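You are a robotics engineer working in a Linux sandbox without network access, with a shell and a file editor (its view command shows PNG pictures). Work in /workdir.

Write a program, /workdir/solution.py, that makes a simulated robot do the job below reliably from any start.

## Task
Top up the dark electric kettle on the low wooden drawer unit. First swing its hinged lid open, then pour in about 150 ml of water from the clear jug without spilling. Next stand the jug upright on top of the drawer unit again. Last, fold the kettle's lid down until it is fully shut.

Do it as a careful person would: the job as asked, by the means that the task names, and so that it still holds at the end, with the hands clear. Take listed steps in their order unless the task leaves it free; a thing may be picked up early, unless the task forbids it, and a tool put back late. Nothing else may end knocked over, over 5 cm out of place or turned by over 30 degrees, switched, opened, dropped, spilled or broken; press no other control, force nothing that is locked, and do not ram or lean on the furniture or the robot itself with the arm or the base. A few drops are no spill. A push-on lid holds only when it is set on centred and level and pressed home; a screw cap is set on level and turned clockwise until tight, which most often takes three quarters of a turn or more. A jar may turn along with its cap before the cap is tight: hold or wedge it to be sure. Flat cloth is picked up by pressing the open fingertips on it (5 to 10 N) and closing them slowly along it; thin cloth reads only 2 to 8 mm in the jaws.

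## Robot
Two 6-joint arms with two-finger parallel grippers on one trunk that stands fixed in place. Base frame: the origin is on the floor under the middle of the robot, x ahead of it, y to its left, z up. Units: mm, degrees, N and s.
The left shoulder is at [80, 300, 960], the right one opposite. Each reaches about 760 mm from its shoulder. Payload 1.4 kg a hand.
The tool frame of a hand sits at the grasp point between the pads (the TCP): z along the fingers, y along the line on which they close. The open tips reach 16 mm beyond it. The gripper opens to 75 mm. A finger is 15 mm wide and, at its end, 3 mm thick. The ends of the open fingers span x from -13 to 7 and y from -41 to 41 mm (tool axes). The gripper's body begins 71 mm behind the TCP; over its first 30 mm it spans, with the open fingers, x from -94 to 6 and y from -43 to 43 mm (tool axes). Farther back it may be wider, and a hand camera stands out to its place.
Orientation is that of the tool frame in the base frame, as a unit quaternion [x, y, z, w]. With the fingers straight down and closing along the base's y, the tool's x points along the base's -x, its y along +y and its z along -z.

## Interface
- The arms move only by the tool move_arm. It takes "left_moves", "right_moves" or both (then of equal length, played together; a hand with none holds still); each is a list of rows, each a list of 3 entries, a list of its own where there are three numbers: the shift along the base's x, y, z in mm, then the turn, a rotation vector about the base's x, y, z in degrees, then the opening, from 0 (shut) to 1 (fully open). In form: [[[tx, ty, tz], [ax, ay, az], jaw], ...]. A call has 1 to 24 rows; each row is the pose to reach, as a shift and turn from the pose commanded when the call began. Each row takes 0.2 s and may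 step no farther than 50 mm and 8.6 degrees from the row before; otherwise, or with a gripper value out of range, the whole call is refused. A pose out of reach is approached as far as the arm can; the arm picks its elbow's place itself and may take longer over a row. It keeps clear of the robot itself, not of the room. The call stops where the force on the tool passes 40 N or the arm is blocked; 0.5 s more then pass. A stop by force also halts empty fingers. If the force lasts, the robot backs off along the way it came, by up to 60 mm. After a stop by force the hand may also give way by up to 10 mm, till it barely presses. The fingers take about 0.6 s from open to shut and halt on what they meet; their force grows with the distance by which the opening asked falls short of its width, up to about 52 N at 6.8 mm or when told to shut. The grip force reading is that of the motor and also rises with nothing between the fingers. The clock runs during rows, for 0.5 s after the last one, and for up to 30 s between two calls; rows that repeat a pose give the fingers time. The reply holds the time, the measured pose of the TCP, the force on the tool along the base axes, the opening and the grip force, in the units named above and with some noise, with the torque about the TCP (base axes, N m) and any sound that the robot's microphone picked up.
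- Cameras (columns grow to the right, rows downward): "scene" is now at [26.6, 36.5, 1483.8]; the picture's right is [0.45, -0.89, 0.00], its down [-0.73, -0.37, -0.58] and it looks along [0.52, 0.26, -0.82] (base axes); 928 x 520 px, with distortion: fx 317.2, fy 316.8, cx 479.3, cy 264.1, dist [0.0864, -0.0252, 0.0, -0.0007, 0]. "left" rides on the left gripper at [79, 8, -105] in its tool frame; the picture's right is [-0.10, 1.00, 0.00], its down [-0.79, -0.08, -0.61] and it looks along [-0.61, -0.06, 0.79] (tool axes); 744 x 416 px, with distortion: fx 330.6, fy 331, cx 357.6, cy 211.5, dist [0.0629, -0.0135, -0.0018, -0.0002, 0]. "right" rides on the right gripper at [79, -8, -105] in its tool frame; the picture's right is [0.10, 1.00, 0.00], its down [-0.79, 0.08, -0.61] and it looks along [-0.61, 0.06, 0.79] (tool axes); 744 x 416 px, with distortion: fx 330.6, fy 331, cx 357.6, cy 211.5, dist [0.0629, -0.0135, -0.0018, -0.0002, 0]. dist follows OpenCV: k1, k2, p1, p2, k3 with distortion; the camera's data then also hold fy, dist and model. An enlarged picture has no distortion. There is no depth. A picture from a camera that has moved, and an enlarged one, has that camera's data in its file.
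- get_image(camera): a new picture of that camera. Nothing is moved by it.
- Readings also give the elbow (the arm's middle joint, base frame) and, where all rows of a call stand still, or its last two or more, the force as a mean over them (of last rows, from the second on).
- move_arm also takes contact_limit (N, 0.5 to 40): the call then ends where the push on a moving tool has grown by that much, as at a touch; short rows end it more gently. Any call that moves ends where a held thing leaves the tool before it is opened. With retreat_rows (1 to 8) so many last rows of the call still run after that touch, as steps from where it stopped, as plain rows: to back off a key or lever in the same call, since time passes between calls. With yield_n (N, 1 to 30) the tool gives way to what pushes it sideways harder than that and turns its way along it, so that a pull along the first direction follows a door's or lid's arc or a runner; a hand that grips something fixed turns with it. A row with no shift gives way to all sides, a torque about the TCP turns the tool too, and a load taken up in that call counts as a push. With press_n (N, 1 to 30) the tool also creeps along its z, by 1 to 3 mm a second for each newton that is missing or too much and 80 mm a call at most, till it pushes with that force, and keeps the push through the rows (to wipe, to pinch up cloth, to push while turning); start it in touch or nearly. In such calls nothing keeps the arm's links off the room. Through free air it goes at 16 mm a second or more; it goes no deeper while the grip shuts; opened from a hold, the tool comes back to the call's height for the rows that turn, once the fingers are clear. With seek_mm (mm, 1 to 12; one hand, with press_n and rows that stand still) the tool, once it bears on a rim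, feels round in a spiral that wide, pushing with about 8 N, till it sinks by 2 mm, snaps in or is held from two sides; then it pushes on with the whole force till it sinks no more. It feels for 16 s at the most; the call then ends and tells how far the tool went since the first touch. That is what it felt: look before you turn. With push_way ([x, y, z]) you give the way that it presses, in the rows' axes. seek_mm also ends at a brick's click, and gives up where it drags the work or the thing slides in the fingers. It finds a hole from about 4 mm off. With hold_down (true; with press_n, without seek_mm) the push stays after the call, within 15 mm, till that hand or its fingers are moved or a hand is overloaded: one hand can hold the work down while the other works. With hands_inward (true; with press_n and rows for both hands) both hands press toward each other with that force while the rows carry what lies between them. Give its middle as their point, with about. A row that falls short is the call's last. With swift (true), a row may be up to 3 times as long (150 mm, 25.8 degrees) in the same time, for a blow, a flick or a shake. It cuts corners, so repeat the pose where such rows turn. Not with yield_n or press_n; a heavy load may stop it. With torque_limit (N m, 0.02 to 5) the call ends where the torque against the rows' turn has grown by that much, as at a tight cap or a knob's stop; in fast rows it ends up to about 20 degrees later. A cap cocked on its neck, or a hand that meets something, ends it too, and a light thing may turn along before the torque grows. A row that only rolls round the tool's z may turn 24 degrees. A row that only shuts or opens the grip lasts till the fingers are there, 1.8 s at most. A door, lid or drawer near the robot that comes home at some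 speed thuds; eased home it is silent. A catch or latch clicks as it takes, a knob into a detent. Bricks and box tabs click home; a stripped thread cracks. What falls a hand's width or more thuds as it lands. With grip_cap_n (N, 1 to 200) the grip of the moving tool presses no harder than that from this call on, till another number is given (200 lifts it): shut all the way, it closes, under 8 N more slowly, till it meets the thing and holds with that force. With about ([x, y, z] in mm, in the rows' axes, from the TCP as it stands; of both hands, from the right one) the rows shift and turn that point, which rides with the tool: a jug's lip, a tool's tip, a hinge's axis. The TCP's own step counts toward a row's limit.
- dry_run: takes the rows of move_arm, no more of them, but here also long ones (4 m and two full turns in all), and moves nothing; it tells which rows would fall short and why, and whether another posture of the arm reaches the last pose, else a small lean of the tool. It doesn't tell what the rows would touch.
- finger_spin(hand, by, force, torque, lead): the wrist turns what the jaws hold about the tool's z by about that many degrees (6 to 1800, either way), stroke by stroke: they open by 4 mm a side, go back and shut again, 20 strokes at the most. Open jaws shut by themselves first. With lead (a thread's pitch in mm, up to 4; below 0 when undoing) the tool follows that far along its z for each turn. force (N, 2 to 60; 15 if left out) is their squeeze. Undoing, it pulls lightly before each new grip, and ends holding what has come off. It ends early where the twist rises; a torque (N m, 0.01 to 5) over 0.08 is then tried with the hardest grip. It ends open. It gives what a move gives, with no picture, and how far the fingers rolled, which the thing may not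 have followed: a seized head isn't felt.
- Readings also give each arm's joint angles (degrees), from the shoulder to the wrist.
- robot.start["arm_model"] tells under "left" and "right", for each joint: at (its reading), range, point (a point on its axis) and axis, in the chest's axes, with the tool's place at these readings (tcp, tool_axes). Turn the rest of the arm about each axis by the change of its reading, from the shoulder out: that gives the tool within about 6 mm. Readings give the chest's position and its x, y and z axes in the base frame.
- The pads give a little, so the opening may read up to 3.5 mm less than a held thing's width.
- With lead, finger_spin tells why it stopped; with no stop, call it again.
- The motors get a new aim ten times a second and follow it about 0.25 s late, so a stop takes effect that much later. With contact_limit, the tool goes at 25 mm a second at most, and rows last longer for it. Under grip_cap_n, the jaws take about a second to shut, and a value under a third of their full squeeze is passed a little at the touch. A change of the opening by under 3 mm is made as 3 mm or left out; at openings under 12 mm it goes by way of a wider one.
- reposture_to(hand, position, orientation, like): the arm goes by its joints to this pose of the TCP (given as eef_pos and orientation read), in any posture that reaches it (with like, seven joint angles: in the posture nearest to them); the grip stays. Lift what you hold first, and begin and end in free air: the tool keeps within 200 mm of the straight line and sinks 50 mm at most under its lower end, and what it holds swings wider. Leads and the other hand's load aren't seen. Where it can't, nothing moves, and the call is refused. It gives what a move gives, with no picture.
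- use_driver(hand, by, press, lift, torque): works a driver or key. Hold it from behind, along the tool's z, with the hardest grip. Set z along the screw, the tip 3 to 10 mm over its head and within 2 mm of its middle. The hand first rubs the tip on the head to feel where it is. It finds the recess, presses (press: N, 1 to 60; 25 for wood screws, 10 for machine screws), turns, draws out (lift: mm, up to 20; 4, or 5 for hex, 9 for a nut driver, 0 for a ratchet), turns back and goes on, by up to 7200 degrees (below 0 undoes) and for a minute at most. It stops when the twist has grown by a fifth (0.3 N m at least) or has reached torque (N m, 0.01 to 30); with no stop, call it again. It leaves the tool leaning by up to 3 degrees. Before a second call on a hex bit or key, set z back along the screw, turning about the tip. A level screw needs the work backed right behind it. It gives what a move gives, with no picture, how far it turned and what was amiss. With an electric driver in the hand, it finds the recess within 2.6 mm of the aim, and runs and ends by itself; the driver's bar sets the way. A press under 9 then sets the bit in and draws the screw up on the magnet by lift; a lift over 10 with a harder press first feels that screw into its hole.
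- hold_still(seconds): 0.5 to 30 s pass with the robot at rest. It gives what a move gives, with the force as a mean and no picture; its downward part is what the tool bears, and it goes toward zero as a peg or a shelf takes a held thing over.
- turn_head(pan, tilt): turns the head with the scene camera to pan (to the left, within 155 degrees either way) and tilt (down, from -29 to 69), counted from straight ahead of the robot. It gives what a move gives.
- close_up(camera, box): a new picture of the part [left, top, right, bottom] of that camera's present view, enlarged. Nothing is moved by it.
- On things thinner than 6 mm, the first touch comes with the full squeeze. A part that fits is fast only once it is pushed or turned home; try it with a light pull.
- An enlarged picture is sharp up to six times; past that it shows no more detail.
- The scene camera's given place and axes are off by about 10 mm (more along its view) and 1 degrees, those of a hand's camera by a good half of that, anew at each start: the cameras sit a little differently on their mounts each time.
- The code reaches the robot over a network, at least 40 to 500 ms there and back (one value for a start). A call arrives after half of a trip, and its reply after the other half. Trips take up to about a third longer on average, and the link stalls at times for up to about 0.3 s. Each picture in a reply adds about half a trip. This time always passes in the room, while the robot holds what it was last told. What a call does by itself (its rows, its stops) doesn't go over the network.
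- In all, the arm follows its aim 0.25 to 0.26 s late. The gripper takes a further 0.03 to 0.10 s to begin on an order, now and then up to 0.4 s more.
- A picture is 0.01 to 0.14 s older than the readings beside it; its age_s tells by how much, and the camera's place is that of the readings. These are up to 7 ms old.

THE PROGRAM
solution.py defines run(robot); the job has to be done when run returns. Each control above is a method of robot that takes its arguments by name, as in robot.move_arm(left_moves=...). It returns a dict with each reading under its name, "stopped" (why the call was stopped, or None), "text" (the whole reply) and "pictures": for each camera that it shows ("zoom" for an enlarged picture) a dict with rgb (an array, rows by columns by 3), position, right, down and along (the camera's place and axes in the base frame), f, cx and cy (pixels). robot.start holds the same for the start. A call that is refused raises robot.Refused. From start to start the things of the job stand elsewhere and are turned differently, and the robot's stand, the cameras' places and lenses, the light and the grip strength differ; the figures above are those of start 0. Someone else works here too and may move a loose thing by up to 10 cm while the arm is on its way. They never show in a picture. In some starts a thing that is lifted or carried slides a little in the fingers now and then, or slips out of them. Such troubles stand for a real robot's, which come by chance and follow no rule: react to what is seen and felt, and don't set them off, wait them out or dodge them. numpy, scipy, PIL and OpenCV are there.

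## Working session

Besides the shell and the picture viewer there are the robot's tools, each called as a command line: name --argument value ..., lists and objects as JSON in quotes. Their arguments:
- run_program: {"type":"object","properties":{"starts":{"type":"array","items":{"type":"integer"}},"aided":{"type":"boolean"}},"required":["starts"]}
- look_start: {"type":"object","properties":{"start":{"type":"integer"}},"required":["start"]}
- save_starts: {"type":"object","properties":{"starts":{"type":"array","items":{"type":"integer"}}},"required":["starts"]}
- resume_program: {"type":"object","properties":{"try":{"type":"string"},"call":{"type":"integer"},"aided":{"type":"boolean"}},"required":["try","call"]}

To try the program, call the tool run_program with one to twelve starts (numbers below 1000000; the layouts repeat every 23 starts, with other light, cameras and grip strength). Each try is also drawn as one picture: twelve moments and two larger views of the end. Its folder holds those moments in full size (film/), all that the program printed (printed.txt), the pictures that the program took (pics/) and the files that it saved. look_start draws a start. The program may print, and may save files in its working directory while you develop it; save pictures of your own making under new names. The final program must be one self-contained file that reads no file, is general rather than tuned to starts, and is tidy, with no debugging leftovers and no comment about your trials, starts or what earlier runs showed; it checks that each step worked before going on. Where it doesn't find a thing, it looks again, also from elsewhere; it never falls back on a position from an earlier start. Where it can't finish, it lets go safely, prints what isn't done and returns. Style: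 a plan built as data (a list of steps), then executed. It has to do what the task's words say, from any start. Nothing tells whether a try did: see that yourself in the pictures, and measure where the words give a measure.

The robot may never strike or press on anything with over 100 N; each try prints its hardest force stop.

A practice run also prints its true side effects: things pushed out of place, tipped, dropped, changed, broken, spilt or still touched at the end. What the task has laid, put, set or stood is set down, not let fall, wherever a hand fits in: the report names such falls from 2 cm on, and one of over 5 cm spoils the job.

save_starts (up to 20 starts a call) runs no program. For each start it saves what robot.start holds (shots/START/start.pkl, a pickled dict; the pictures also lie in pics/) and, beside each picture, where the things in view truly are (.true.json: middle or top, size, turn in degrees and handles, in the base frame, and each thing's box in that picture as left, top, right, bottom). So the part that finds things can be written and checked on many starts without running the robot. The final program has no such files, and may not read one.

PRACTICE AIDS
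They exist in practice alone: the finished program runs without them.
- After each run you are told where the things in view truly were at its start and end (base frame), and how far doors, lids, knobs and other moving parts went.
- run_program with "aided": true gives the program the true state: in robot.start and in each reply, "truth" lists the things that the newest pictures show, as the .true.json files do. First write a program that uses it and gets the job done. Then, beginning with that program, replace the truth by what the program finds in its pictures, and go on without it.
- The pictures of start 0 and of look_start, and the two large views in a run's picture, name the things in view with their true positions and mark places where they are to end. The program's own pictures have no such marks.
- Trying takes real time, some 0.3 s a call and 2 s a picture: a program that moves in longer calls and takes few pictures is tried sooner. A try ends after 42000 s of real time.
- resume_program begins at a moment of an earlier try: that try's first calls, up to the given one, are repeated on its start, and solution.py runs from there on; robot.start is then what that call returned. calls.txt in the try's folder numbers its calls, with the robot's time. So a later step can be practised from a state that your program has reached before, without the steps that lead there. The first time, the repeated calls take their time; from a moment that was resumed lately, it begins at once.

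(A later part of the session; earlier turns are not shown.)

run_program --starts '[0,1,4]' --aided true

```text
start 0: the program ran to its end; ended at 245 s after 162 calls; force stops 0; side effects: none; picture: runs/023_start0/film.png
truly, at the start (base frame, mm): kettle lid middle [533.0, -17.0, 830.0], turned to -0.0 degrees (shut 0.0, open 85.0); water jug middle [382.0, 80.0, 660.0], turned 54.0 degrees; electric kettle middle [551.0, -32.0, 719.0], turned -40.0 degrees; pedestal top top [607.0, 49.0, 600.0], turned -45.0 degrees; tissue pack middle [590.0, 187.0, 761.0], turned -137.0 degrees; tissue pack middle [590.0, 187.0, 726.0], turned -133.0 degrees; tissue pack middle [590.0, 187.0, 691.0], turned -137.0 degrees; tissue pack middle [590.0, 187.0, 656.0], turned -133.0 degrees; cup lid middle [700.0, -403.0, 894.0], turned -135.0 degrees; clear tub middle [598.0, 202.0, 670.0], turned -135.0 degrees; takeaway cup middle [700.0, -403.0, 805.0], turned -135.0 degrees; tissue pack middle [590.0, 187.0, 621.0], turned -137.0 degrees; small card box middle [757.0, -304.0, 767.0], turned -105.0 degrees; pedestal key middle [550.0, -234.0, 538.0], turned -135.0 degrees; pedestal lock middle [565.0, -222.0, 538.0], turned to 90.0 degrees (shut 0.0, open 90.0); kettle switch middle [617.0, -88.0, 639.0], turned to 0.0 degrees (shut 0.0, open 14.0)
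truly, at the end (base frame, mm): kettle lid middle [533.0, -17.0, 830.0], turned to -0.0 degrees (shut 0.0, open 85.0); water jug middle [395.0, 72.0, 660.0], turned 56.0 degrees; electric kettle middle [551.0, -32.0, 719.0], turned -40.0 degrees; tissue pack middle [590.0, 187.0, 761.0], turned -137.0 degrees; tissue pack middle [590.0, 187.0, 726.0], turned -133.0 degrees; tissue pack middle [590.0, 187.0, 691.0], turned -137.0 degrees; cup lid middle [700.0, -403.0, 894.0], turned -135.0 degrees; tissue pack middle [590.0, 187.0, 656.0], turned -133.0 degrees; clear tub middle [598.0, 202.0, 670.0], turned -135.0 degrees; takeaway cup middle [700.0, -403.0, 805.0], turned -135.0 degrees; tissue pack middle [590.0, 187.0, 621.0], turned -137.0 degrees; small card box middle [757.0, -304.0, 767.0], turned -105.0 degrees
truly, parts that move: kettle lid turns from 0 (shut) to 85 (open) degrees: -0 at the start, -0 to -0 on the way, -0 at the end; pedestal lock turns from 0 (shut) to 90 (open) degrees: 90 at the start, 90 to 90 on the way, 90 at the end; kettle switch turns from 0 (shut) to 14 (open) degrees: 0 at the start, 0 to 0 on the way, 0 at the end; pedestal top drawer slides from 0 (shut) to 330 (open) mm: 0 at the start, 0 to 0 on the way, 0 at the end; pedestal middle drawer slides from 0 (shut) to 330 (open) mm: 0 at the start, 0 to 0 on the way, 0 at the end
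| grip 5.5 F26 end t12 tilt2 dz-44 | grip 4.9 F26 t4 h130 w4.1 F22 tilt7 end t12 tilt7 dz-47 | grip 6.1 F47 end t12 tilt1 dz-45 | grip 5.8 F26 end t12 tilt1 dz-41 | grip 6.4 F21 end t12 tilt2 dz-44

start 1: the program ran to its end; ended at 91 s after 56 calls; force stops 0; side effects: none; picture: runs/023_start1/film.png
truly, at the start (base frame, mm): kettle lid middle [603.0, -17.0, 830.0], turned to -0.0 degrees (shut 0.0, open 85.0); water jug middle [459.0, 77.0, 660.0], turned -139.0 degrees; electric kettle middle [621.0, -32.0, 719.0], turned -40.0 degrees; tissue pack middle [661.0, 187.0, 761.0], turned -137.0 degrees; tissue pack middle [661.0, 187.0, 726.0], turned -133.0 degrees; tissue pack middle [661.0, 187.0, 691.0], turned -137.0 degrees; tissue pack middle [661.0, 187.0, 656.0], turned -133.0 degrees; clear tub middle [668.0, 202.0, 670.0], turned -135.0 degrees; cup lid middle [771.0, -403.0, 894.0], turned -135.0 degrees; takeaway cup middle [771.0, -403.0, 805.0], turned -135.0 degrees; pedestal key middle [621.0, -234.0, 538.0], turned -135.0 degrees; pedestal lock middle [636.0, -222.0, 538.0], turned to 90.0 degrees (shut 0.0, open 90.0); small card box middle [827.0, -304.0, 767.0], turned -105.0 degrees; kettle base middle [605.0, -18.0, 611.0], turned -40.0 degrees
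truly, at the end (base frame, mm): kettle lid middle [603.0, -17.0, 830.0], turned to -0.0 degrees (shut 0.0, open 85.0); water jug middle [485.0, 67.0, 660.0], turned -139.0 degrees; electric kettle middle [621.0, -32.0, 719.0], turned -40.0 degrees; tissue pack middle [661.0, 187.0, 761.0], turned -137.0 degrees; tissue pack middle [661.0, 187.0, 726.0], turned -133.0 degrees; tissue pack middle [661.0, 187.0, 691.0], turned -137.0 degrees; tissue pack middle [661.0, 187.0, 656.0], turned -133.0 degrees; clear tub middle [668.0, 202.0, 670.0], turned -135.0 degrees; kettle base middle [605.0, -18.0, 611.0], turned -40.0 degrees; kettle switch middle [688.0, -88.0, 639.0], turned to 0.0 degrees (shut 0.0, open 14.0); pedestal top drawer middle [624.0, -5.0, 488.0], slid to 0.0 (shut 0.0, open 330.0); kettle base cord middle [848.0, 14.0, 615.0]; pedestal lock middle [636.0, -222.0, 538.0], turned to 90.0 degrees (shut 0.0, open 90.0); cup lid middle [771.0, -403.0, 894.0], turned -135.0 degrees; pedestal key middle [621.0, -234.0, 538.0], turned -135.0 degrees; pedestal middle drawer middle [626.0, -4.0, 354.0], slid to 0.0 (shut 0.0, open 330.0)
truly, parts that move: kettle lid turns from 0 (shut) to 85 (open) degrees: -0 at the start, -0 to -0 on the way, -0 at the end; pedestal lock turns from 0 (shut) to 90 (open) degrees: 90 at the start, 90 to 90 on the way, 90 at the end; pedestal top drawer slides from 0 (shut) to 330 (open) mm: 0 at the start, 0 to 0 on the way, 0 at the end; pedestal middle drawer slides from 0 (shut) to 330 (open) mm: 0 at the start, 0 to 0 on the way, 0 at the end; kettle switch turns from 0 (shut) to 14 (open) degrees: 0 at the start, 0 to 0 on the way, 0 at the end
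| grip 6.2 F47 end t14 tilt1 dz-42 | grip 6.2 F27 !! the left arm was stopped: stopped in row 4 (left hand): the held thing t91

start 4: the program ran to its end; ended at 26 s after 19 calls; force stops 0; side effects: water jug is still touched; picture: runs/023_start4/film.png
truly, at the start (base frame, mm): kettle lid middle [533.0, -17.0, 830.0], turned to -0.0 degrees (shut 0.0, open 85.0); water jug middle [403.0, 97.0, 660.0], turned 57.0 degrees; electric kettle middle [551.0, -32.0, 719.0], turned -40.0 degrees; tissue pack middle [590.0, 187.0, 761.0], turned -137.0 degrees; tissue pack middle [590.0, 187.0, 726.0], turned -133.0 degrees; tissue pack middle [590.0, 187.0, 691.0], turned -137.0 degrees; tissue pack middle [590.0, 187.0, 656.0], turned -133.0 degrees; clear tub middle [598.0, 202.0, 670.0], turned -135.0 degrees; takeaway cup middle [700.0, -403.0, 805.0], turned -135.0 degrees; tissue pack middle [590.0, 187.0, 621.0], turned -137.0 degrees; small card box middle [757.0, -304.0, 767.0], turned -105.0 degrees; pedestal key middle [550.0, -234.0, 538.0], turned -135.0 degrees; pedestal lock middle [565.0, -222.0, 538.0], turned to 90.0 degrees (shut 0.0, open 90.0); kettle base middle [534.0, -18.0, 611.0], turned -40.0 degrees
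truly, at the end (base frame, mm): kettle lid middle [533.0, -17.0, 830.0], turned to -0.0 degrees (shut 0.0, open 85.0); water jug middle [407.0, 96.0, 660.0], turned 65.0 degrees; electric kettle middle [551.0, -32.0, 719.0], turned -40.0 degrees; tissue pack middle [590.0, 187.0, 691.0], turned -137.0 degrees; tissue pack middle [590.0, 187.0, 726.0], turned -133.0 degrees; tissue pack middle [590.0, 187.0, 656.0], turned -133.0 degrees; tissue pack middle [590.0, 187.0, 761.0], turned -137.0 degrees; kettle base middle [534.0, -18.0, 611.0], turned -40.0 degrees; tissue pack middle [590.0, 187.0, 621.0], turned -137.0 degrees; clear tub middle [598.0, 202.0, 670.0], turned -135.0 degrees; pedestal top drawer middle [553.0, -5.0, 488.0], slid to 0.0 (shut 0.0, open 330.0); cup lid middle [700.0, -403.0, 894.0], turned -135.0 degrees; takeaway cup middle [700.0, -403.0, 805.0], turned -135.0 degrees; small card box middle [757.0, -304.0, 767.0], turned -105.0 degrees; pedestal key middle [550.0, -234.0, 538.0], turned -135.0 degrees; pedestal lock middle [565.0, -222.0, 538.0], turned to 90.0 degrees (shut 0.0, open 90.0)
truly, parts that move: kettle lid turns from 0 (shut) to 85 (open) degrees: -0 at the start, -0 to -0 on the way, -0 at the end; pedestal lock turns from 0 (shut) to 90 (open) degrees: 90 at the start, 90 to 90 on the way, 90 at the end; pedestal top drawer slides from 0 (shut) to 330 (open) mm: 0 at the start, 0 to 0 on the way, 0 at the end
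!! the fingers missed the jug's rim t26
```

```bash
cd /workdir && wc -l main.py dev.py x2.py dbg.py && sed -n 1,420p main.py
```

```text
  919 main.py
   48 dev.py
   24 x2.py
   30 dbg.py
 1021 total
"""Top up the kettle: open its lid, pour 150 ml from the jug, stand the jug down, shut the lid.

Things are found by fitting wire models of them to pictures: roughly with the head camera, then
closely with the camera of the hand that is to touch them. The left hand holds the kettle down by
its spout while the right hand lifts the lid by its knob. The left hand then takes the jug by its
rim and pours in portions, reading the water level after each.

Units are mm, degrees, N and ml. Poses are 4 x 4 matrices.
"""
from collections import namedtuple
from itertools import combinations, product

import cv2
import numpy as np
from scipy.optimize import brentq
from scipy.spatial.transform import Rotation

WANTED_ML = 150
X, Y, Z = np.eye(3)
inv, norm = np.linalg.inv, np.linalg.norm


class Trouble(Exception):
    """A step did not have the effect that it should have."""


def require(condition, complaint):
    if not condition:
        raise Trouble(complaint)


# ---------------------------------------------------------------------------- geometry

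def unit(vector):
    return vector / norm(vector, axis=-1, keepdims=True)


def lean(angle, start=X, toward=Y):
    """The direction that lies at this angle from one axis toward another."""
    angle = np.radians(angle)
    return np.multiply.outer(np.cos(angle), start) + np.multiply.outer(np.sin(angle), toward)


def bearing(vector):
    return np.degrees(np.arctan2(vector[1], vector[0]))


def motion(move=(0, 0, 0), turn=(0, 0, 0), about=(0, 0, 0)):
    """A turn (rotation vector) about a point, then a move. Takes batches as well."""
    move, turn = np.broadcast_arrays(np.asarray(move, float), np.asarray(turn, float))
    rotation = Rotation.from_rotvec(np.radians(turn)).as_matrix()
    result = np.tile(np.eye(4), move.shape[:-1] + (1, 1))
    result[..., :3, :3] = rotation
    result[..., :3, 3] = move + about - rotation @ about
    return result


def frame(z, x, origin):
    result = np.eye(4)
    y = unit(np.cross(z, x))
    result[:3] = np.c_[np.cross(y, unit(z)), y, unit(z), origin]
    return result


def where(pose):
    return pose[:3, 3]


def place(pose, points):
    points = np.atleast_2d(points)
    return points @ np.swapaxes(pose[..., :3, :3], -1, -2) + pose[..., None, :3, 3]


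def gap(start, end):
    """The move and the turn that lead from one pose to another."""
    turn = Rotation.from_matrix(end[:3, :3] @ start[:3, :3].T).as_rotvec(degrees=True)
    return where(end) - where(start), turn


def upright(pose):
    return frame(Z, pose[:3, 0], where(pose))


def tilt_of(pose):
    return np.degrees(np.arccos(np.clip(pose[2, 2], -1, 1)))


def path(start, end, stride=30, swing=6):
    """Poses along a straight way that begins and ends gently."""
    move, turn = gap(start, end)
    count = int(np.ceil(1.5 * max(1, norm(move) / stride, norm(turn) / swing)))
    shares = (1 - np.cos(np.linspace(0, np.pi, count + 1)[1:])) / 2
    return [motion(move * s, turn * s, where(start)) @ start for s in shares]


# ---------------------------------------------------------------------------- pictures

Curve = namedtuple("Curve", "points kind weight")


def blur(image, scale):
    return cv2.GaussianBlur(image, (0, 0), scale)


def slopes(image):
    return cv2.Sobel(image, -1, 1, 0, scale=1 / 8), cv2.Sobel(image, -1, 0, 1, scale=1 / 8)


def nearby_peak(image):
    return cv2.dilate(image, np.ones((5, 5), np.uint8))


def moved(curves, pose):
    return [curve._replace(points=place(pose, curve.points)) for curve in curves]


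class View:
    """A picture with its camera, to which wire models can be fitted.

    A curve of kind "edge" matches any edge, "dark" the outline of a dark thing, and "blue" a
    thin bluish line, as which the jug's edges and the water line show.
    """

    def __init__(self, picture):
        self.tone = blur(16 * np.sqrt(np.asarray(picture["rgb"], np.float32) + 8), 1)
        self.camera = frame(np.array(picture["along"]), picture["right"], picture["position"])
        self.focal = np.array([picture["f"], picture.get("fy", picture["f"])])
        self.centre = np.array([picture["cx"], picture["cy"]])
        self.distortion = picture.get("dist", np.zeros(5))
        self.maps = {}

    def eye(self, pose):
        """The camera's place in the frame of a thing at this pose."""
        return where(inv(pose) @ self.camera)

    def project(self, points):
        local = (points - where(self.camera)) @ self.camera[:3, :3]
        depth = np.maximum(local[..., 2], 1)
        x, y = local[..., 0] / depth, local[..., 1] / depth
        k1, k2, p1, p2 = self.distortion[:4]
        r2 = np.minimum(x * x + y * y, 2.5)
        gain = 1 + r2 * (k1 + k2 * r2) + 2 * (p1 * y + p2 * x)
        return np.stack([x * gain + p2 * r2, y * gain + p1 * r2], -1) * self.focal + self.centre

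    def features(self, kind):
        """For each pixel, the direction across the feature, scaled by how clear the feature is."""
        if kind == "dark":
            gx, gy = slopes(self.tone.mean(2))
            energy = gx * gx + gy * gy
            return np.dstack([gx, gy]) * (np.sqrt(energy) / (nearby_peak(energy) + 2))[..., None]
        if kind == "edge":
            gx, gy = slopes(self.tone)
            xx, yy, xy = (gx * gx).mean(2), (gy * gy).mean(2), (gx * gy).mean(2)
            return np.dstack([xx - yy, 2 * xy]) / (nearby_peak(xx + yy) + 1)[..., None]
        gx, gy = slopes(blur(self.tone @ np.float32([-1, .5, .5]), 1))
        (xx, xy), yy = slopes(gx), slopes(gy)[1]
        split = np.hypot(xx - yy, 2 * xy) + 1e-6
        energy = np.maximum(split - xx - yy, 0) ** 2 / 4
        peak = nearby_peak(energy)
        clearness = energy / (peak + .005 + 2 * np.median(peak))
        return np.dstack([yy - xx, -2 * xy]) * (clearness / split)[..., None]

    def score(self, curves, scale=1):
        """How well each of a batch of models lies on the picture's features."""
        total = 0
        for points, kind, weight in curves:
            if (kind, scale) not in self.maps:
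                if kind not in self.maps:
                    self.maps[kind] = self.features(kind)
                self.maps[kind, scale] = blur(self.maps[kind], scale) * np.hypot(1, .7 * scale)
            pixels = self.project(points.reshape(-1, *points.shape[-2:])).astype(np.float32)
            found = cv2.remap(self.maps[kind, scale], pixels, None, cv2.INTER_LINEAR)
            along = np.gradient(pixels, axis=1)
            across = 1j * (along[..., 0] + 1j * along[..., 1])
            across /= np.abs(across) + 1e-6
            if kind != "dark":
                across *= across
            total += weight * (found[..., 0] * across.real + found[..., 1] * across.imag).mean(1)
        return total / sum(curve.weight for curve in curves)

    def fit(self, model, spread, coarsest=8, runs=2):
        """The parameters, about zero within their spread, at which the model scores best."""
        random = np.random.default_rng(0)
        count, results = len(spread), []
        for _ in range(runs):
            mean, cover = np.zeros(count), np.eye(count)
            for scale in (s for s in (14, 8, 4, 2, 1, .6) if s <= coarsest):
                for _ in range(6):
                    trials = random.multivariate_normal(mean, cover, 60 * count)
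                    merit = self.score(model(trials * spread), scale) - .004 * (trials ** 2).sum(1)
                    steps = trials[np.argsort(-merit)[:7 * count]] - mean
                    mean = mean + steps.mean(0)
                    cover = .25 * cover + .75 * steps.T @ steps / len(steps)
                cover *= 1.5
            results.append((self.score(model(mean[None] * spread))[0], mean * spread))
        score, best = max(results, key=lambda result: result[0])
        return best, score

    def fit_pose(self, shape, guess, slack, twist, pivot=None, coarsest=8, runs=2):
        """The pose of a shape that is off its guess by a move and a turn about the pivot."""
        pivot = where(guess) if pivot is None else pivot

        def pose(p):
            return motion(turn=p[..., 3:], about=pivot) @ motion(p[..., :3]) @ guess

        curves = shape(self.eye(guess))
        spread = np.r_[np.ones(3) * slack, np.ones(3) * twist]
        best, score = self.fit(lambda p: moved(curves, pose(p)), spread, coarsest, runs)
        if coarsest > 2:
            return self.fit_pose(shape, pose(best), slack / 4, twist / 3, pivot, 2, 1)
        return pose(best), score

    def candidates(self, curves, height, count):
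        """The poses at this height, x toward the camera, where the curves lie best on the picture."""
        axis = np.arange(-500, 500, 7.)
        spots = np.array(list(product(axis + 600, axis, [height])))
        pixels = self.project(spots)
        spots = spots[((pixels > 0) & (pixels < self.tone.shape[1::-1])).all(1)]
        poses = motion(spots, np.outer(bearing((where(self.camera) - spots).T), Z))
        merit = self.score(moved(curves, poses), 2)
        for _ in range(count):
            best = merit.argmax()
            merit[norm(spots - spots[best], axis=1) < 40] = -1
            yield poses[best]


# ---------------------------------------------------------------------------- the things' shapes

UNIT_HEIGHT = 600
FINGER = np.array([[-34.8, .8, -19.9], [-7.2, .1, 15], [5.4, .2, 15.6],
                   [5.9, 2.8, 15.5], [6.3, 7.3, -12.1], [6.7, 16.8, -36]])

# The kettle's frame sits in the middle of its mouth; x points from the spout to the hinge.
KETTLE_HEIGHT, KETTLE_RADIUS, LID_OPEN = 222, 70, 85
HINGE, KNOB, KNOB_HALF = np.array([67, 0, 7.]), np.array([-42, 0, 20.5]), np.array([7.4, 14.8, 6.6])

# The jug's frame sits in the middle of its rim.
JUG_HEIGHT, JUG_DEPTH, JUG_RADIUS, JUG_BORE, JUG_TAPER = 120, 116, 48.6, 46.9, 1 / 12


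def line(start, end, count=8):
    """Points of a straight edge, without its rounded ends."""
    return np.linspace(start, end, count + 2)[1:-1]


def ring(radius, height, start=0, end=360, count=48):
    return lean(np.linspace(start, end, count)) * radius + Z * height


def tube(spine, radius, eye):
    """One of the two outlines of a round bar; the sign of the radius tells which."""
    return spine + radius * unit(np.cross(np.gradient(spine, axis=0), eye - spine))


def flanks(eye, top, bottom, depth, kind, weight):
    """The two side outlines of a cone, and the bearings at which they lie."""
    share = (top + eye[2] * (top - bottom) / depth) / np.hypot(*eye[:2])
    half = np.degrees(np.arccos(np.clip(share, -1, 1)))
    sides = bearing(eye) - half, bearing(eye) + half
    return [Curve(line(lean(s) * top, lean(s) * bottom - Z * depth, 16), kind, weight)
            for s in sides], sides


def finger_shape(width):
    curves = []
    for side in (1, -1):
        corners = ((FINGER + Y * width / 2) * [1, side, 1])[::-side]
        for start, end in zip(corners, corners[1:]):
            count = 10 if norm(end - start) > 5 else 4
            curves.append(Curve(line(start, end, count), "dark", count))
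    return curves


def lid_swing(angle):
    return motion(turn=np.multiply.outer(angle, Y), about=HINGE)


def knob_shape(eye, weight=.25):
    curves, axes = [], np.diag(KNOB_HALF)
    for (i, j), a, b in product(combinations(range(3), 2), (1, -1), (1, -1)):
        if a * (eye - KNOB)[i] > KNOB_HALF[i] or b * (eye - KNOB)[j] > KNOB_HALF[j]:
            middle, half = KNOB + a * axes[i] + b * axes[j], axes[3 - i - j]
            curves.append(Curve(line(middle - half, middle + half, 5), "edge", weight))
    return curves


def knob_face():
    """The end of the knob that faces the right hand, a dark square."""
    corners = KNOB + KNOB_HALF * np.array([[1, -1, 1], [-1, -1, 1], [-1, -1, -1], [1, -1, -1], [1, -1, 1]])
    return [Curve(line(start, end, 6), "dark", 1) for start, end in zip(corners, corners[1:])]


def lid_shape(eye):
    """The lid in its own frame: seen from above its far edge and knob, from below all its edge."""
    if eye[2] < -40:
        return [Curve(tube(ring(62, 7), -6, eye), "edge", 3)]
    far = ring(63, 9, bearing(eye) + 70, bearing(eye) + 290)
    return [Curve(tube(far, 4.8, eye), "edge", 3)] + knob_shape(eye)


def kettle_body(eye, angle=0):
    """The parts of the kettle that look the same however it is turned."""
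    curves, (first, last) = flanks(eye, 70, 75.5, 190, "edge", .7)
    if angle > 30:
        curves.append(Curve(ring(69.5, 0), "edge", 3))
    else:
        curves.append(Curve(ring(69, 1, first + 10, last - 10, 24), "edge", 1.5))
    return curves + [Curve(ring(79.5, -198, bearing(eye) - 80, bearing(eye) + 80, 24), "edge", .7)]


def kettle_shape(eye, angle=0):
    swing = lid_swing(angle)
    spout = [Curve(line([-89, 0, -1], [-66, y, -1]), "edge", .3) for y in (-25, 25)]
    return kettle_body(eye, angle) + spout + moved(lid_shape(place(inv(swing), eye)[0]), swing)


def kettle_outline():
    """The kettle as a dark patch, seen from above and from along x."""
    return [Curve(ring(68, 9, 90, 270, 20), "dark", 1), Curve(line([0, -70, 0], [0, -76, -190]), "dark", 1),
            Curve(ring(84, -215, -90, 90, 20), "dark", 1), Curve(line([0, 76, -190], [0, 70, 0]), "dark", 1)]


def jug_shape(eye):
    curves, _ = flanks(eye, 49, 39.2, JUG_HEIGHT, "blue", .6)
    floor = ring(37.3, -JUG_DEPTH, bearing(eye) - 60, bearing(eye) + 60, 16)
    return curves + [Curve(ring(JUG_RADIUS, 0), "blue", 3), Curve(floor, "blue", .6)]


def handle_shape(eye):
    corners = np.array([[50, 0, -18], [82.5, 0, -18], [82.5, 0, -84], [45, 0, -84]])
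    return [Curve(tube(line(start, end), radius, eye), "blue", 1)
            for start, end in zip(corners, corners[1:]) for radius in (5, -5)]


def water_line(level, slope_x=0., slope_y=0.):
    """Where a surface that cuts the jug's axis at this level meets the wall. Takes batches."""
    level, slope_x, slope_y = (np.asarray(v)[..., None] for v in (level, slope_x, slope_y))
    around = ring(1, 0, count=60)
    rise = slope_x * around[:, 0] + slope_y * around[:, 1]
    radius = (JUG_BORE + JUG_TAPER * level) / (1 - JUG_TAPER * rise)
    return [Curve(around * radius[..., None] + Z * (level + rise * radius)[..., None], "blue", 1)]


def volume_under(level, slope=0.):
    """What the jug holds under a surface at this level on the axis and this slope across it."""
    height = np.linspace(-JUG_DEPTH, 0, 465)
    radius = JUG_BORE + JUG_TAPER * height
    wet = np.arccos(np.clip((height - level) / (slope * radius + 1e-9), -1, 1))
    return (radius ** 2 * (wet - np.sin(2 * wet) / 2)).mean() * JUG_DEPTH / 1000


def tilt_that_keeps(volume):
    """The tilt at which this much water just reaches the jug's lip."""
    def excess(tilt):
        slope = np.tan(np.radians(tilt))
        return volume_under(-JUG_BORE * slope, slope) - np.clip(volume, 3, 600)
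    return brentq(excess, 0, 88)


def read_water(view, jug, slope_slack):
    """The volume in a jug that stands or hangs about upright, and how clearly its line shows."""
    slope = -jug[2, :2] / jug[2, 2]
    levels = np.arange(2 - JUG_DEPTH, -15)
    level = levels[view.score(moved(water_line(levels, *slope), jug), 2).argmax()]
    start = np.r_[level, slope]
    best, score = view.fit(lambda p: moved(water_line(*(start + p).T), jug),
                           np.array([2, slope_slack, slope_slack]), 4)
    return volume_under(level + best[0]), score


def read_lid(view, kettle):
    """The lid's angle."""
    def score(angle, scale):
        lid = kettle @ lid_swing(angle)
        return view.score(moved(lid_shape(view.eye(lid)), lid), scale)[0]

    rough = max(np.arange(0, 90, 1.5), key=lambda angle: score(angle, 2))
    return max(rough + np.arange(-2, 2, .1), key=lambda angle: score(angle, 1))


def fit_kettle(view, guess, angle):
    """The kettle's pose, lid angle and score, from a rough place and angle and any turn."""
    def shape(eye):
        return kettle_shape(eye, angle)

    def round_parts(eye):
        return kettle_body(eye, angle) + (lid_shape(eye)[:1] if angle < 30 else [])

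    guess = view.fit_pose(round_parts, guess, 9, np.array([.5, .5, .01]), coarsest=14)[0]
    turned = [guess @ motion(turn=Z * yaw) for yaw in range(0, 360, 3)]
    kettle = max(turned, key=lambda pose: view.score(moved(shape(view.eye(pose)), pose), 2)[0])
    for slack in (5, 2):
        kettle, score = view.fit_pose(shape, kettle, slack, np.array([.1, .1, .6]) * slack, None, 4, 1)
        angle = read_lid(view, kettle)
    return kettle, angle, score


# ---------------------------------------------------------------------------- the robot

STIFFNESS = np.array([80, 80, 80, 10, 10, 10])      # of the joints, N m per radian
STICTION = np.array([.19, .72, .33, .42, .3, .3])   # by how many degrees a joint trails its aim
BIAS_LIMIT = np.array([1.5, 2, 2, 4, 4, 4])


def off_trunk(tool):
    """The pose, moved ahead as far as needed to keep the hand's camera off the trunk's beam."""
    x, _, z = place(tool, [79, 0, -105])[0]
    return motion(X * max(0, 210 - x - 1.5 * max(0, abs(z - 818) - 52))) @ tool


class Arm:
    """One arm, steered through its joints, which are soft and do not read quite true."""

    def __init__(self, link, side):
        self.link, self.side = link, side
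        model, chest = link.state["arm_model"][side], np.array(link.state["chest position"])
        self.used = [i for i, axis in enumerate(model["axis"]) if norm(axis) > .5]
        self.zero, self.range, points, axes = (
            np.array(model[key], float)[self.used] for key in ("at", "range", "point", "axis"))
        self.points, self.axes = points + chest, unit(axes)
```

```bash
cd /workdir && sed -n 420,919p main.py
```

```text
        self.points, self.axes = points + chest, unit(axes)
        tool_axes = np.array(model["tool_axes"])
        self.tool = frame(tool_axes[2], tool_axes[0], model["tcp"] + chest)
        self.skew = np.zeros(6)     # true joint angles less their readings, as far as seen
        self.bias = np.zeros(6)     # what the aim needs beyond friction and load
        self.way = np.zeros(6)      # the direction in which each joint last moved
        self.load = 0, np.zeros(3)  # the weight in the hand, and its place in the tool frame
        self.mount = None           # the camera's pose in the tool frame
        self.offset = np.zeros(3)   # where this arm finds things, less where the head sees them
        self.way_out = None         # the move, in tool axes, that takes the fingers clear
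        self.jaw = 1.
        self.aim = self.goal = self.joints()
        self.park = motion([-40, 0, 60]) @ self.pose()

    def reading(self, name):
        return self.link.state[f"{self.side}_{name}"]

    def chain(self, joints):
        """The tool's pose, with a point on each joint's axis and its direction."""
        pose, points, axes = np.eye(4), [], []
        for angle, point, axis in zip(joints - self.zero, self.points, self.axes):
            points.append(place(pose, point)[0])
            axes.append(pose[:3, :3] @ axis)
            pose = pose @ motion(turn=axis * angle, about=point)
        return pose @ self.tool, np.array(points), np.array(axes)

    def solve(self, target, joints):
        """Joint angles near the given ones for a pose, and by how much they miss it."""
        for _ in range(40):
            pose, points, axes = self.chain(joints)
            move, turn = gap(pose, target)
            miss = np.r_[move, 200 * np.radians(turn)]
            if norm(miss) < .03:
                break
            rates = np.c_[np.cross(axes, where(pose) - points), 200 * axes]
            step = np.degrees(np.linalg.solve(rates @ rates.T + 25 * np.eye(6), rates @ miss))
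            step *= min(1, 15 / np.abs(step).max())
            joints = np.clip(joints + step, self.range[:, 0] + 2, self.range[:, 1] - 2)
        return joints, norm(miss)

    def read_pose(self):
        turn = Rotation.from_quat(self.reading("orientation")).as_rotvec(degrees=True)
        return motion(self.reading("eef_pos"), turn)

    def joints(self):
        return self.solve(self.read_pose(), np.array(self.reading("joint angles"))[self.used])[0]

    def pose(self):
        return self.chain(self.joints() + self.skew)[0]

    def give(self, joints, force, at, torque=(0, 0, 0)):
        """How far the aim must lie beyond these joint angles to exert a force at a tool point."""
        pose, points, axes = self.chain(joints)
        levers = np.cross(axes, place(pose, at) - points) / 1000
        return np.degrees((levers @ force + axes @ torque) / STIFFNESS)

    def drive(self, aims, **options):
        """Send the joint aims, cut into rows of an allowed length."""
        steps, last = [], self.aim
        for aim in aims:
            move, turn = gap(self.chain(last)[0], self.chain(aim)[0])
            count = int(np.ceil(max(1, norm(move) / 38, norm(turn) / 7)))
            steps += list(np.linspace(last, aim, count + 1)[1:])
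            last = aim
        for first in range(0, len(steps), 24):
            start, part = self.chain(self.aim)[0], steps[first:first + 24]
            rows = [[*(v.tolist() for v in gap(start, self.chain(aim)[0])), self.jaw] for aim in part]
            reply = self.link.call("move_arm", **{f"{self.side}_moves": rows}, **options)
            short = "hand out of reach" in reply["text"]
            self.aim = self.joints() + self.bias * short if short or reply["stopped"] else part[-1]
            require(not reply["stopped"], f"the {self.side} arm was stopped: {reply['stopped']}")
            require(not short, f"the {self.side} arm fell short")

    def ramp(self, aim, rows, still=0):
        self.drive(list(np.linspace(self.aim, aim, rows + 1)[1:]) + [aim] * still)

    def set_jaw(self, opening, force=200):
        """Open or shut the fingers where they are; returns their width."""
        self.jaw = opening
        self.drive([self.aim] * 7, grip_cap_n=force)
        return self.reading("width")

    def follow(self, poses):
        joints, aims = self.joints(), []
        weight, weight_at = self.load
        for pose in poses:
            true, miss = self.solve(off_trunk(pose), joints + self.skew)
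            require(miss < 12, f"a pose is out of the {self.side} arm's reach")
            change, joints = true - self.skew - joints, true - self.skew
            self.way = np.where(np.abs(change) > .02, np.sign(change), self.way)
            aims.append(joints + self.way * STICTION + self.bias + self.give(joints, Z * weight, weight_at))
        self.goal = joints
        self.drive(aims)

    def go(self, target, stride=30, swing=6, within=None):
        """Move straight to a pose; with a tolerance, make up for what the joints then lack."""
        self.follow(path(self.pose(), target, stride, swing))
        for _ in range(4 if within else 0):
            joints = self.joints()
            move, turn = gap(self.chain(joints)[0], self.chain(self.goal)[0])
            if norm(move) < within and norm(turn) < within / 2:
                break
            lack = np.where(np.abs(self.goal - joints) > .07, self.goal - joints, 0)
            way = np.where(lack != 0, np.sign(lack), self.way)
            bias = np.clip(self.bias + .8 * lack, -BIAS_LIMIT, BIAS_LIMIT)
            self.ramp(self.aim + bias - self.bias + .8 * (way - self.way) * STICTION, 1, 1)
            self.way, self.bias = way, bias

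    def push(self, joints, force=(0, 0, 0), at=(0, 0, 0), torque=(0, 0, 0), rows=2):
        """Stay at these joint angles and bear on what the hand touches."""
        self.ramp(joints + self.bias + self.give(joints, force, at, torque), rows)

    def withdraw(self):
        """Stop pushing, let go, leave by the way out that was noted last, and park."""
        if self.way_out is not None:
            self.load = 0, np.zeros(3)
            self.push(self.joints(), rows=6)
            if self.reading("width") > 2:
                self.set_jaw(.5)
            way_out, self.way_out = self.way_out, None
            self.go(self.pose() @ motion(way_out), 20)
        self.jaw = 1.
        self.go(self.park, 36, 7)

    def look(self):
        view = View(self.link.call("get_image", camera=self.side)["pictures"][self.side])
        if self.mount is not None:
            view.camera = self.pose() @ self.mount
        return view

    def calibrate_camera(self):
        """Learn the camera's place on the hand from where the open fingers show."""
        start = self.pose()
        for lift in (25, 50, 75):
            if self.mount is not None:
                break
            view = self.look()
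            view.camera = inv(self.read_pose()) @ view.camera
            curves = finger_shape(self.reading("width"))
            error, score = view.fit(lambda p: moved(curves, motion(p)), np.full(3, 6), runs=4)
            if score > .42:
                self.mount = motion(-error) @ view.camera
            else:
                self.go(motion(Z * lift) @ start @ motion(turn=Y * -lift / 3))
        require(self.mount is not None, f"the {self.side} fingers do not show in their camera")
        if norm(gap(self.pose(), start)[0]) > 5:
            self.go(start)

    def locate(self, shape, guess, slack, twist, least):
        """Find an upright thing with the hand's camera. Its seeming tilt tells the wrist's skew."""
        view = self.look()
        before, points, axes = self.chain(self.joints() + self.skew)
        seen, score = view.fit_pose(shape, guess, slack, twist, points[3], 14 if slack > 6 else 8, 3)
        require(score > least, f"the {self.side} camera does not show what the hand came for")
        wrist = axes[3:]
        self.skew[3:] += np.linalg.solve(wrist @ wrist.T + .01 * np.eye(3), wrist @ gap(seen, guess)[1])
        return upright(self.pose() @ inv(before) @ seen)


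class Link:
    """The robot's controls, with the newest readings and the sounds heard."""

    def __init__(self, robot):
        self.robot, self.state, self.heard = robot, dict(robot.start), ""

    def call(self, control, **arguments):
        try:
            reply = getattr(self.robot, control)(**arguments)
        except self.robot.Refused as refusal:
            raise Trouble(f"{control} was refused: {refusal}") from refusal
        self.state.update(reply)
        self.heard += "".join(row for row in reply["text"].splitlines() if row.startswith("heard"))
        return reply


class Head:
    """The head camera. What it finds is in its own, slightly displaced, idea of the base frame."""

    POSTS = [(0, 57), (20, 62), (-20, 52), (0, 42)]

    def __init__(self, link):
        self.link, self.view = link, None

    def turn(self, pan, tilt):
        self.link.call("turn_head", pan=pan, tilt=tilt)
        self.view = View(self.link.call("get_image", camera="scene")["pictures"]["scene"])

    def close_up(self, middle, reach):
        size = np.array(self.view.tone.shape[1::-1])
        half = size / size[1] * reach * self.view.focal[0] / norm(middle - where(self.view.camera))
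        half = np.minimum(half, size / 2 - 1)
        centre = np.clip(self.view.project(middle), half, size - half)
        box = [int(value) for value in (*(centre - half), *(centre + half))]
        return View(self.link.call("close_up", camera="scene", box=box)["pictures"]["zoom"])

    def find_kettle(self):
        """The kettle's pose and its lid's angle."""
        for guess in self.view.candidates(kettle_outline(), UNIT_HEIGHT + KETTLE_HEIGHT, 3):
            view = self.close_up(where(guess) - Z * 45, 165)
            fits = [fit_kettle(view, guess, angle) for angle in (0, LID_OPEN)]
            kettle, angle, score = max(fits, key=lambda fit: fit[2])
            if score > .3:
                return upright(kettle), angle
        return None

    def find_jug(self, near):
        """The jug's pose, with x along its handle, and the volume in it."""
        height = near[2] - KETTLE_HEIGHT + JUG_HEIGHT
        wide = self.close_up(np.r_[near[:2], height], 330)
        for guess in wide.candidates([Curve(ring(JUG_RADIUS, 0), "blue", 1)], height, 4):
            view = self.close_up(where(guess) - Z * 50, 110)
            jug, score = view.fit_pose(jug_shape, guess, 8, np.array([.7, .7, .01]))
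            volume, clearness = read_water(view, jug, .004)
            if score > .2 and clearness > .2:
                turned = [jug @ motion(turn=Z * angle) for angle in range(360)]
                return max(turned, key=lambda j: view.score(moved(handle_shape(view.eye(j)), j))[0]), volume
        return None

    def search(self, name, find, *hints):
        """Look for a thing, from other head positions too if it does not show."""
        for post in self.POSTS:
            self.turn(*post)
            found = find(*hints)
            if found is not None:
                return found
        raise Trouble(f"the {name} is nowhere to be seen")


# ---------------------------------------------------------------------------- the job

FINGERTIP = np.array([-2, 2.8, 16])     # the spot of the shut fingers that bears on the spout
ON_SPOUT = frame(lean(50, -Z, X), -Y, [-78, 0, -.5]) @ motion(-FINGERTIP)       # kettle frame
ON_KNOB = frame(lean(25, Y, -Z), -Z, [-42, -2, 29])                             # lid frame
PINCH = np.array([0, 0, 8])             # the spot of the fingers that holds the knob
WALL = lean(5, Z, X)
ON_RIM = frame(-lean(35, WALL, Y), Y, 48 * X + 2 * Y - 18 * WALL)               # jug frame


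class Job:
    """What is known about the things, and the steps that work on them."""

    def __init__(self, robot):
        self.link = Link(robot)
        self.head = Head(self.link)
        self.left, self.right = Arm(self.link, "left"), Arm(self.link, "right")
        self.kettle = self.lid_angle = self.jug = None      # as the head sees them
        self.first_volume = self.volume = None              # of the water in the jug
        self.spout_pose = None                              # the left hand's, on the spout
        self.hinged = self.knob_grip = None                 # the kettle and the grip, to the right arm
        self.held = self.stand = None                       # the jug in the tool frame, and where it stood

    # What is so

    def see_kettle(self):
        self.kettle, self.lid_angle = self.head.search("kettle", self.head.find_kettle)

    def lid_is_open(self):
        self.see_kettle()
        return self.lid_angle > LID_OPEN - 10

    def lid_is_shut(self):
        self.see_kettle()
        return self.lid_angle < 1.3

    def water_is_poured(self):
        self.jug, self.volume = self.head.search("jug", self.head.find_jug, where(self.kettle))
        if self.first_volume is None:
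            self.first_volume = self.volume
        return self.first_volume - self.volume > WANTED_ML - 15

    # The lid

    def reach_for_spout(self):
        """Bring the left fingertips just over the spout, unless the lid is already off its catch."""
        left = self.left
        if self.lid_angle > 30:
            return
        kettle = motion(left.offset) @ self.kettle
        left.go(kettle @ motion([-45, 0, 95]) @ ON_SPOUT, within=4)
        left.calibrate_camera()
        kettle = left.locate(kettle_shape, kettle, 14, 2.5, .3)
        left.jaw, left.way_out = 0., ON_SPOUT[:3, :3].T @ [-40, 0, 70]
        left.go(kettle @ motion([-12, 0, 30]) @ ON_SPOUT, 20, within=2)
        kettle = left.locate(kettle_shape, kettle, 4, .7, .3)
        left.offset = where(kettle) - where(self.kettle)
        self.spout_pose = kettle @ ON_SPOUT

    def find_knob(self, lid, span):
        view = self.right.look()
        axis = np.arange(-span, span, .6)
        shifts = np.array(list(product(axis, [0], axis)))
        merit = view.score(moved(knob_face(), lid @ motion(shifts)), 2)
        require(merit.max() > .45, "the lid's knob does not show in the right camera")
        return view, lid @ motion(shifts[merit.argmax()])

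    def grip_knob(self):
        right, swing = self.right, lid_swing(self.lid_angle)
        lid = motion(right.offset) @ self.kettle @ swing
        right.go(lid @ motion([0, -100, 62]) @ ON_KNOB, within=4)
        right.calibrate_camera()
        view, lid = self.find_knob(lid, 45)
        seen = view.fit_pose(lid_shape, lid, 7, 1.5, place(lid, KNOB)[0], 4)[0]
        lid = motion(place(seen, KNOB)[0] - place(lid, KNOB)[0]) @ lid
        right.jaw, right.way_out = .55, ON_KNOB[:3, :3].T @ [0, -80, 40]
        right.go(lid @ motion([0, -28, 27]) @ ON_KNOB, 20, within=2)
        lid = self.find_knob(lid, 18)[1]
        right.go(lid @ motion([0, 0, 3]) @ ON_KNOB, 12, within=1.5)
        right.go(lid @ motion([0, 0, -4]) @ ON_KNOB, 4)
        require(11 < right.set_jaw(0) < 18, "the fingers missed the lid's knob")
        self.hinged, self.knob_grip = lid @ inv(swing), inv(lid) @ right.pose()
        right.offset = where(self.hinged) - where(self.kettle)

    def felt_angle(self):
        """The lid's angle, going by the hand on its knob."""
        require(self.right.reading("width") > 10, "the knob slipped out of the fingers")
        shut, now = where(self.knob_grip) - HINGE, where(inv(self.hinged) @ self.right.pose()) - HINGE
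        return bearing([-now[0], now[2]]) - bearing([-shut[0], shut[2]])

    def swing_lid(self, angle):
        start = self.felt_angle()
        angles = np.linspace(start, angle, 2 + int(abs(angle - start) / 4))[1:]
        self.right.follow([self.hinged @ lid_swing(a) @ self.knob_grip for a in angles])

    def hold_kettle_down(self):
        left = self.left
        left.go(motion(Z * 6) @ self.spout_pose, 12, within=1.5)
        left.go(motion(Z * -4) @ self.spout_pose, 4)
        rest = left.joints()
        for force in (3, 6, 10, 14, 18):
            left.push(rest, -Z * force, FINGERTIP)
            miss = place(left.pose(), FINGERTIP) - place(self.spout_pose, FINGERTIP)
            require(norm(miss) < 22, "the left hand slipped off the spout")

    def unlatch_lid(self):
        """Pull at the knob, harder and harder, until the lid follows the hand."""
        right = self.right
        if self.lid_angle > 30:
            return
        self.hold_kettle_down()
        rest, hinge_axis = right.joints(), self.hinged[:3, 1]
        for force in range(3, 24):
            right.push(rest, Z * force, PINCH, hinge_axis * min(1.1, .12 * force))
            if self.felt_angle() > 4:
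                break
        right.push(right.joints(), Z * 3, PINCH, rows=4)
        self.swing_lid(15)
        require(self.felt_angle() > 9, "the lid's catch did not give")
        self.left.withdraw()

    def raise_lid(self):
        self.right.set_jaw(0, 25)
        self.swing_lid(LID_OPEN + 2)

    def lower_lid(self):
        self.right.set_jaw(0, 25)
        self.swing_lid(5)

    def press_lid_home(self):
        right, self.link.heard = self.right, ""
        rest = right.joints()
        for force in range(2, 24, 2):
            right.push(rest, -Z * force, PINCH)
            if "click" in self.link.heard:
                break

    # The jug

    def see_jug_in_hand(self):
        """Measure how the jug hangs in the fingers, where it may have slid."""
        left = self.left
        require(2 < left.reading("width") < 8, "the jug is not in the fingers")
        view = left.look()
        view.camera = inv(left.pose() @ self.held) @ view.camera
        seen, score = view.fit_pose(jug_shape, np.eye(4), np.array([1, 2.5, 2.5]),
                                    np.array([3, 1.5, .01]), where(ON_RIM))
        require(score > .05, "the jug does not show in the hand")
        self.held = self.held @ seen

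    def carry(self, jug, stride=18, swing=4, within=None):
        self.left.go(jug @ inv(self.held), stride, swing, within)

    def over_stand(self, height):
        """The jug over the place where it stood, drawn back from the spout when it is high."""
        return motion(Z * height - self.kettle[:3, 0] * min(25, height / 6)) @ self.stand

    def grip_jug(self):
        """Pinch the rim on its left, beside the handle, which must not face the lid in the pour."""
        left = self.left
        choices = [self.jug @ motion(turn=-Z * aside) for aside in (-45, -36, *range(40, 131, 10))]
        jug = motion(left.offset) @ max(choices, key=lambda pose: pose[:3, 0] @ lean(92))
        steep = motion([0, 25, 0], X * 20, where(ON_RIM)) @ ON_RIM
        left.go(jug @ motion(Z * 190) @ steep)
        left.calibrate_camera()
        left.go(jug @ motion(Z * 90) @ steep, within=4)
        jug = left.locate(jug_shape, jug, 10, np.array([2, 2, .01]), .17)
        left.jaw, left.way_out = .5, ON_RIM[:3, :3].T @ [0, 20, 190]
        left.go(jug @ motion([0, 10, 48]) @ ON_RIM, 20, within=2)
        jug = left.locate(jug_shape, jug, 4, np.array([1, 1, .01]), .17)
        left.go(jug @ ON_RIM, 12, within=1.5)
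        require(norm(gap(left.pose(), jug @ ON_RIM)[0]) < 7, "the hand did not get to the jug's rim")
        require(2 < left.set_jaw(0) < 8, "the fingers missed the jug's rim")
        self.held = inv(ON_RIM)
        self.see_jug_in_hand()
        self.stand, self.stand_skew = upright(left.pose() @ self.held), left.skew.copy()

    def lift_jug(self):
        left = self.left
        left.load = 1.9 + self.volume / 100, place(self.held, -Z * 80)[0]
        self.carry(self.over_stand(30), 10)
        self.see_jug_in_hand()
        self.carry(self.over_stand(240))
        self.see_jug_in_hand()

    def pouring(self, kettle, tilt, back=0):
        """The jug at this tilt, its lip over the kettle's mouth and its wall clear of the rim."""
        height = 12 + min((KETTLE_RADIUS + 5) * np.tan(np.radians(85 - tilt)), JUG_HEIGHT * lean(tilt)[0])
        return kettle @ frame(lean(tilt, Z, -Y), lean(tilt, Y, Z), [-18, back - 5, height]) @ motion(X * JUG_RADIUS)

    def pour(self):
        left = self.left
        kettle = motion(left.offset) @ self.kettle
        onset = tilt_that_keeps(self.volume)
        ready = onset - 15
        self.carry(motion(Z * 20) @ self.pouring(kettle, ready, 80), within=4)
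        kettle = left.locate(lambda eye: kettle_shape(eye, self.lid_angle), kettle, 8, 2, .2)
        self.see_jug_in_hand()
        self.carry(self.pouring(kettle, ready), within=2)
        left.look()
        last = tilt_that_keeps(self.first_volume - WANTED_ML) + 1
        left.follow([self.pouring(kettle, t) @ inv(self.held) for t in np.arange(ready, onset - 4, 1.5)])
        left.look()
        weight, at = left.load
        for tilt in np.linspace(onset - 3, last, 3)[1:]:
            left.load = weight - (self.volume - self.first_volume + WANTED_ML) / 100 * (tilt - onset) / (last - onset), at
            left.follow([self.pouring(kettle, t) @ inv(self.held) for t in np.linspace(tilt - (last - onset + 3) / 2, tilt, 10)[1:]])
            left.look()
        for _ in range(3):
            self.link.call("hold_still", seconds=1.5)
            left.look()
        left.follow([self.pouring(kettle, t) @ inv(self.held) for t in np.arange(last - 4, ready, -4)])
        left.look()

    def stand_jug_down(self):
        left = self.left
        self.carry(self.over_stand(240))
        left.skew = self.stand_skew
        self.see_jug_in_hand()
        self.carry(self.over_stand(60))
        self.see_jug_in_hand()
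        self.carry(self.over_stand(10), 12, within=2)
        left.load = 0, np.zeros(3)
        self.carry(motion(Z * -2) @ self.stand, 3)
        left.set_jaw(.5)
        self.held = None

    def clear_hands(self):
        if self.held is not None and self.stand is not None and self.left.reading("width") > 2:
            self.stand_jug_down()
        self.held = self.stand = None
        for arm in (self.left, self.right):
            if norm(gap(arm.pose(), arm.park)[0]) > 40:
                arm.withdraw()


Stage = namedtuple("Stage", "goal reached steps")

PLAN = [
    Stage("open the lid", Job.lid_is_open,
          [Job.reach_for_spout, Job.grip_knob, Job.unlatch_lid, Job.raise_lid]),
    Stage("pour the water and stand the jug down", Job.water_is_poured,
          [Job.grip_jug, Job.lift_jug, Job.pour, Job.stand_jug_down]),
    Stage("shut the lid", Job.lid_is_shut,
          [Job.grip_knob, Job.lower_lid, Job.press_lid_home]),
]
ATTEMPTS = 4


def carry_out(job, stage):
    """Work through the stage's steps, from a fresh look each time, until its goal shows."""
    for _ in range(ATTEMPTS):
        if stage.reached(job):
            return
        try:
            for step in stage.steps:
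                step(job)
        except Trouble as trouble:
            print(f"Trying to {stage.goal}: {trouble}.")
        job.clear_hands()
    require(stage.reached(job), "the attempts are used up")


def run(robot):
    job = Job(robot)
    for number, stage in enumerate(PLAN):
        try:
            carry_out(job, stage)
        except Trouble as trouble:
            print(f"Stopped, as {trouble}. Not done: {'; '.join(s.goal for s in PLAN[number:])}.")
            return
    print(f"Done: about {job.first_volume - job.volume:.0f} ml poured, the jug stands, the lid is shut.")
```

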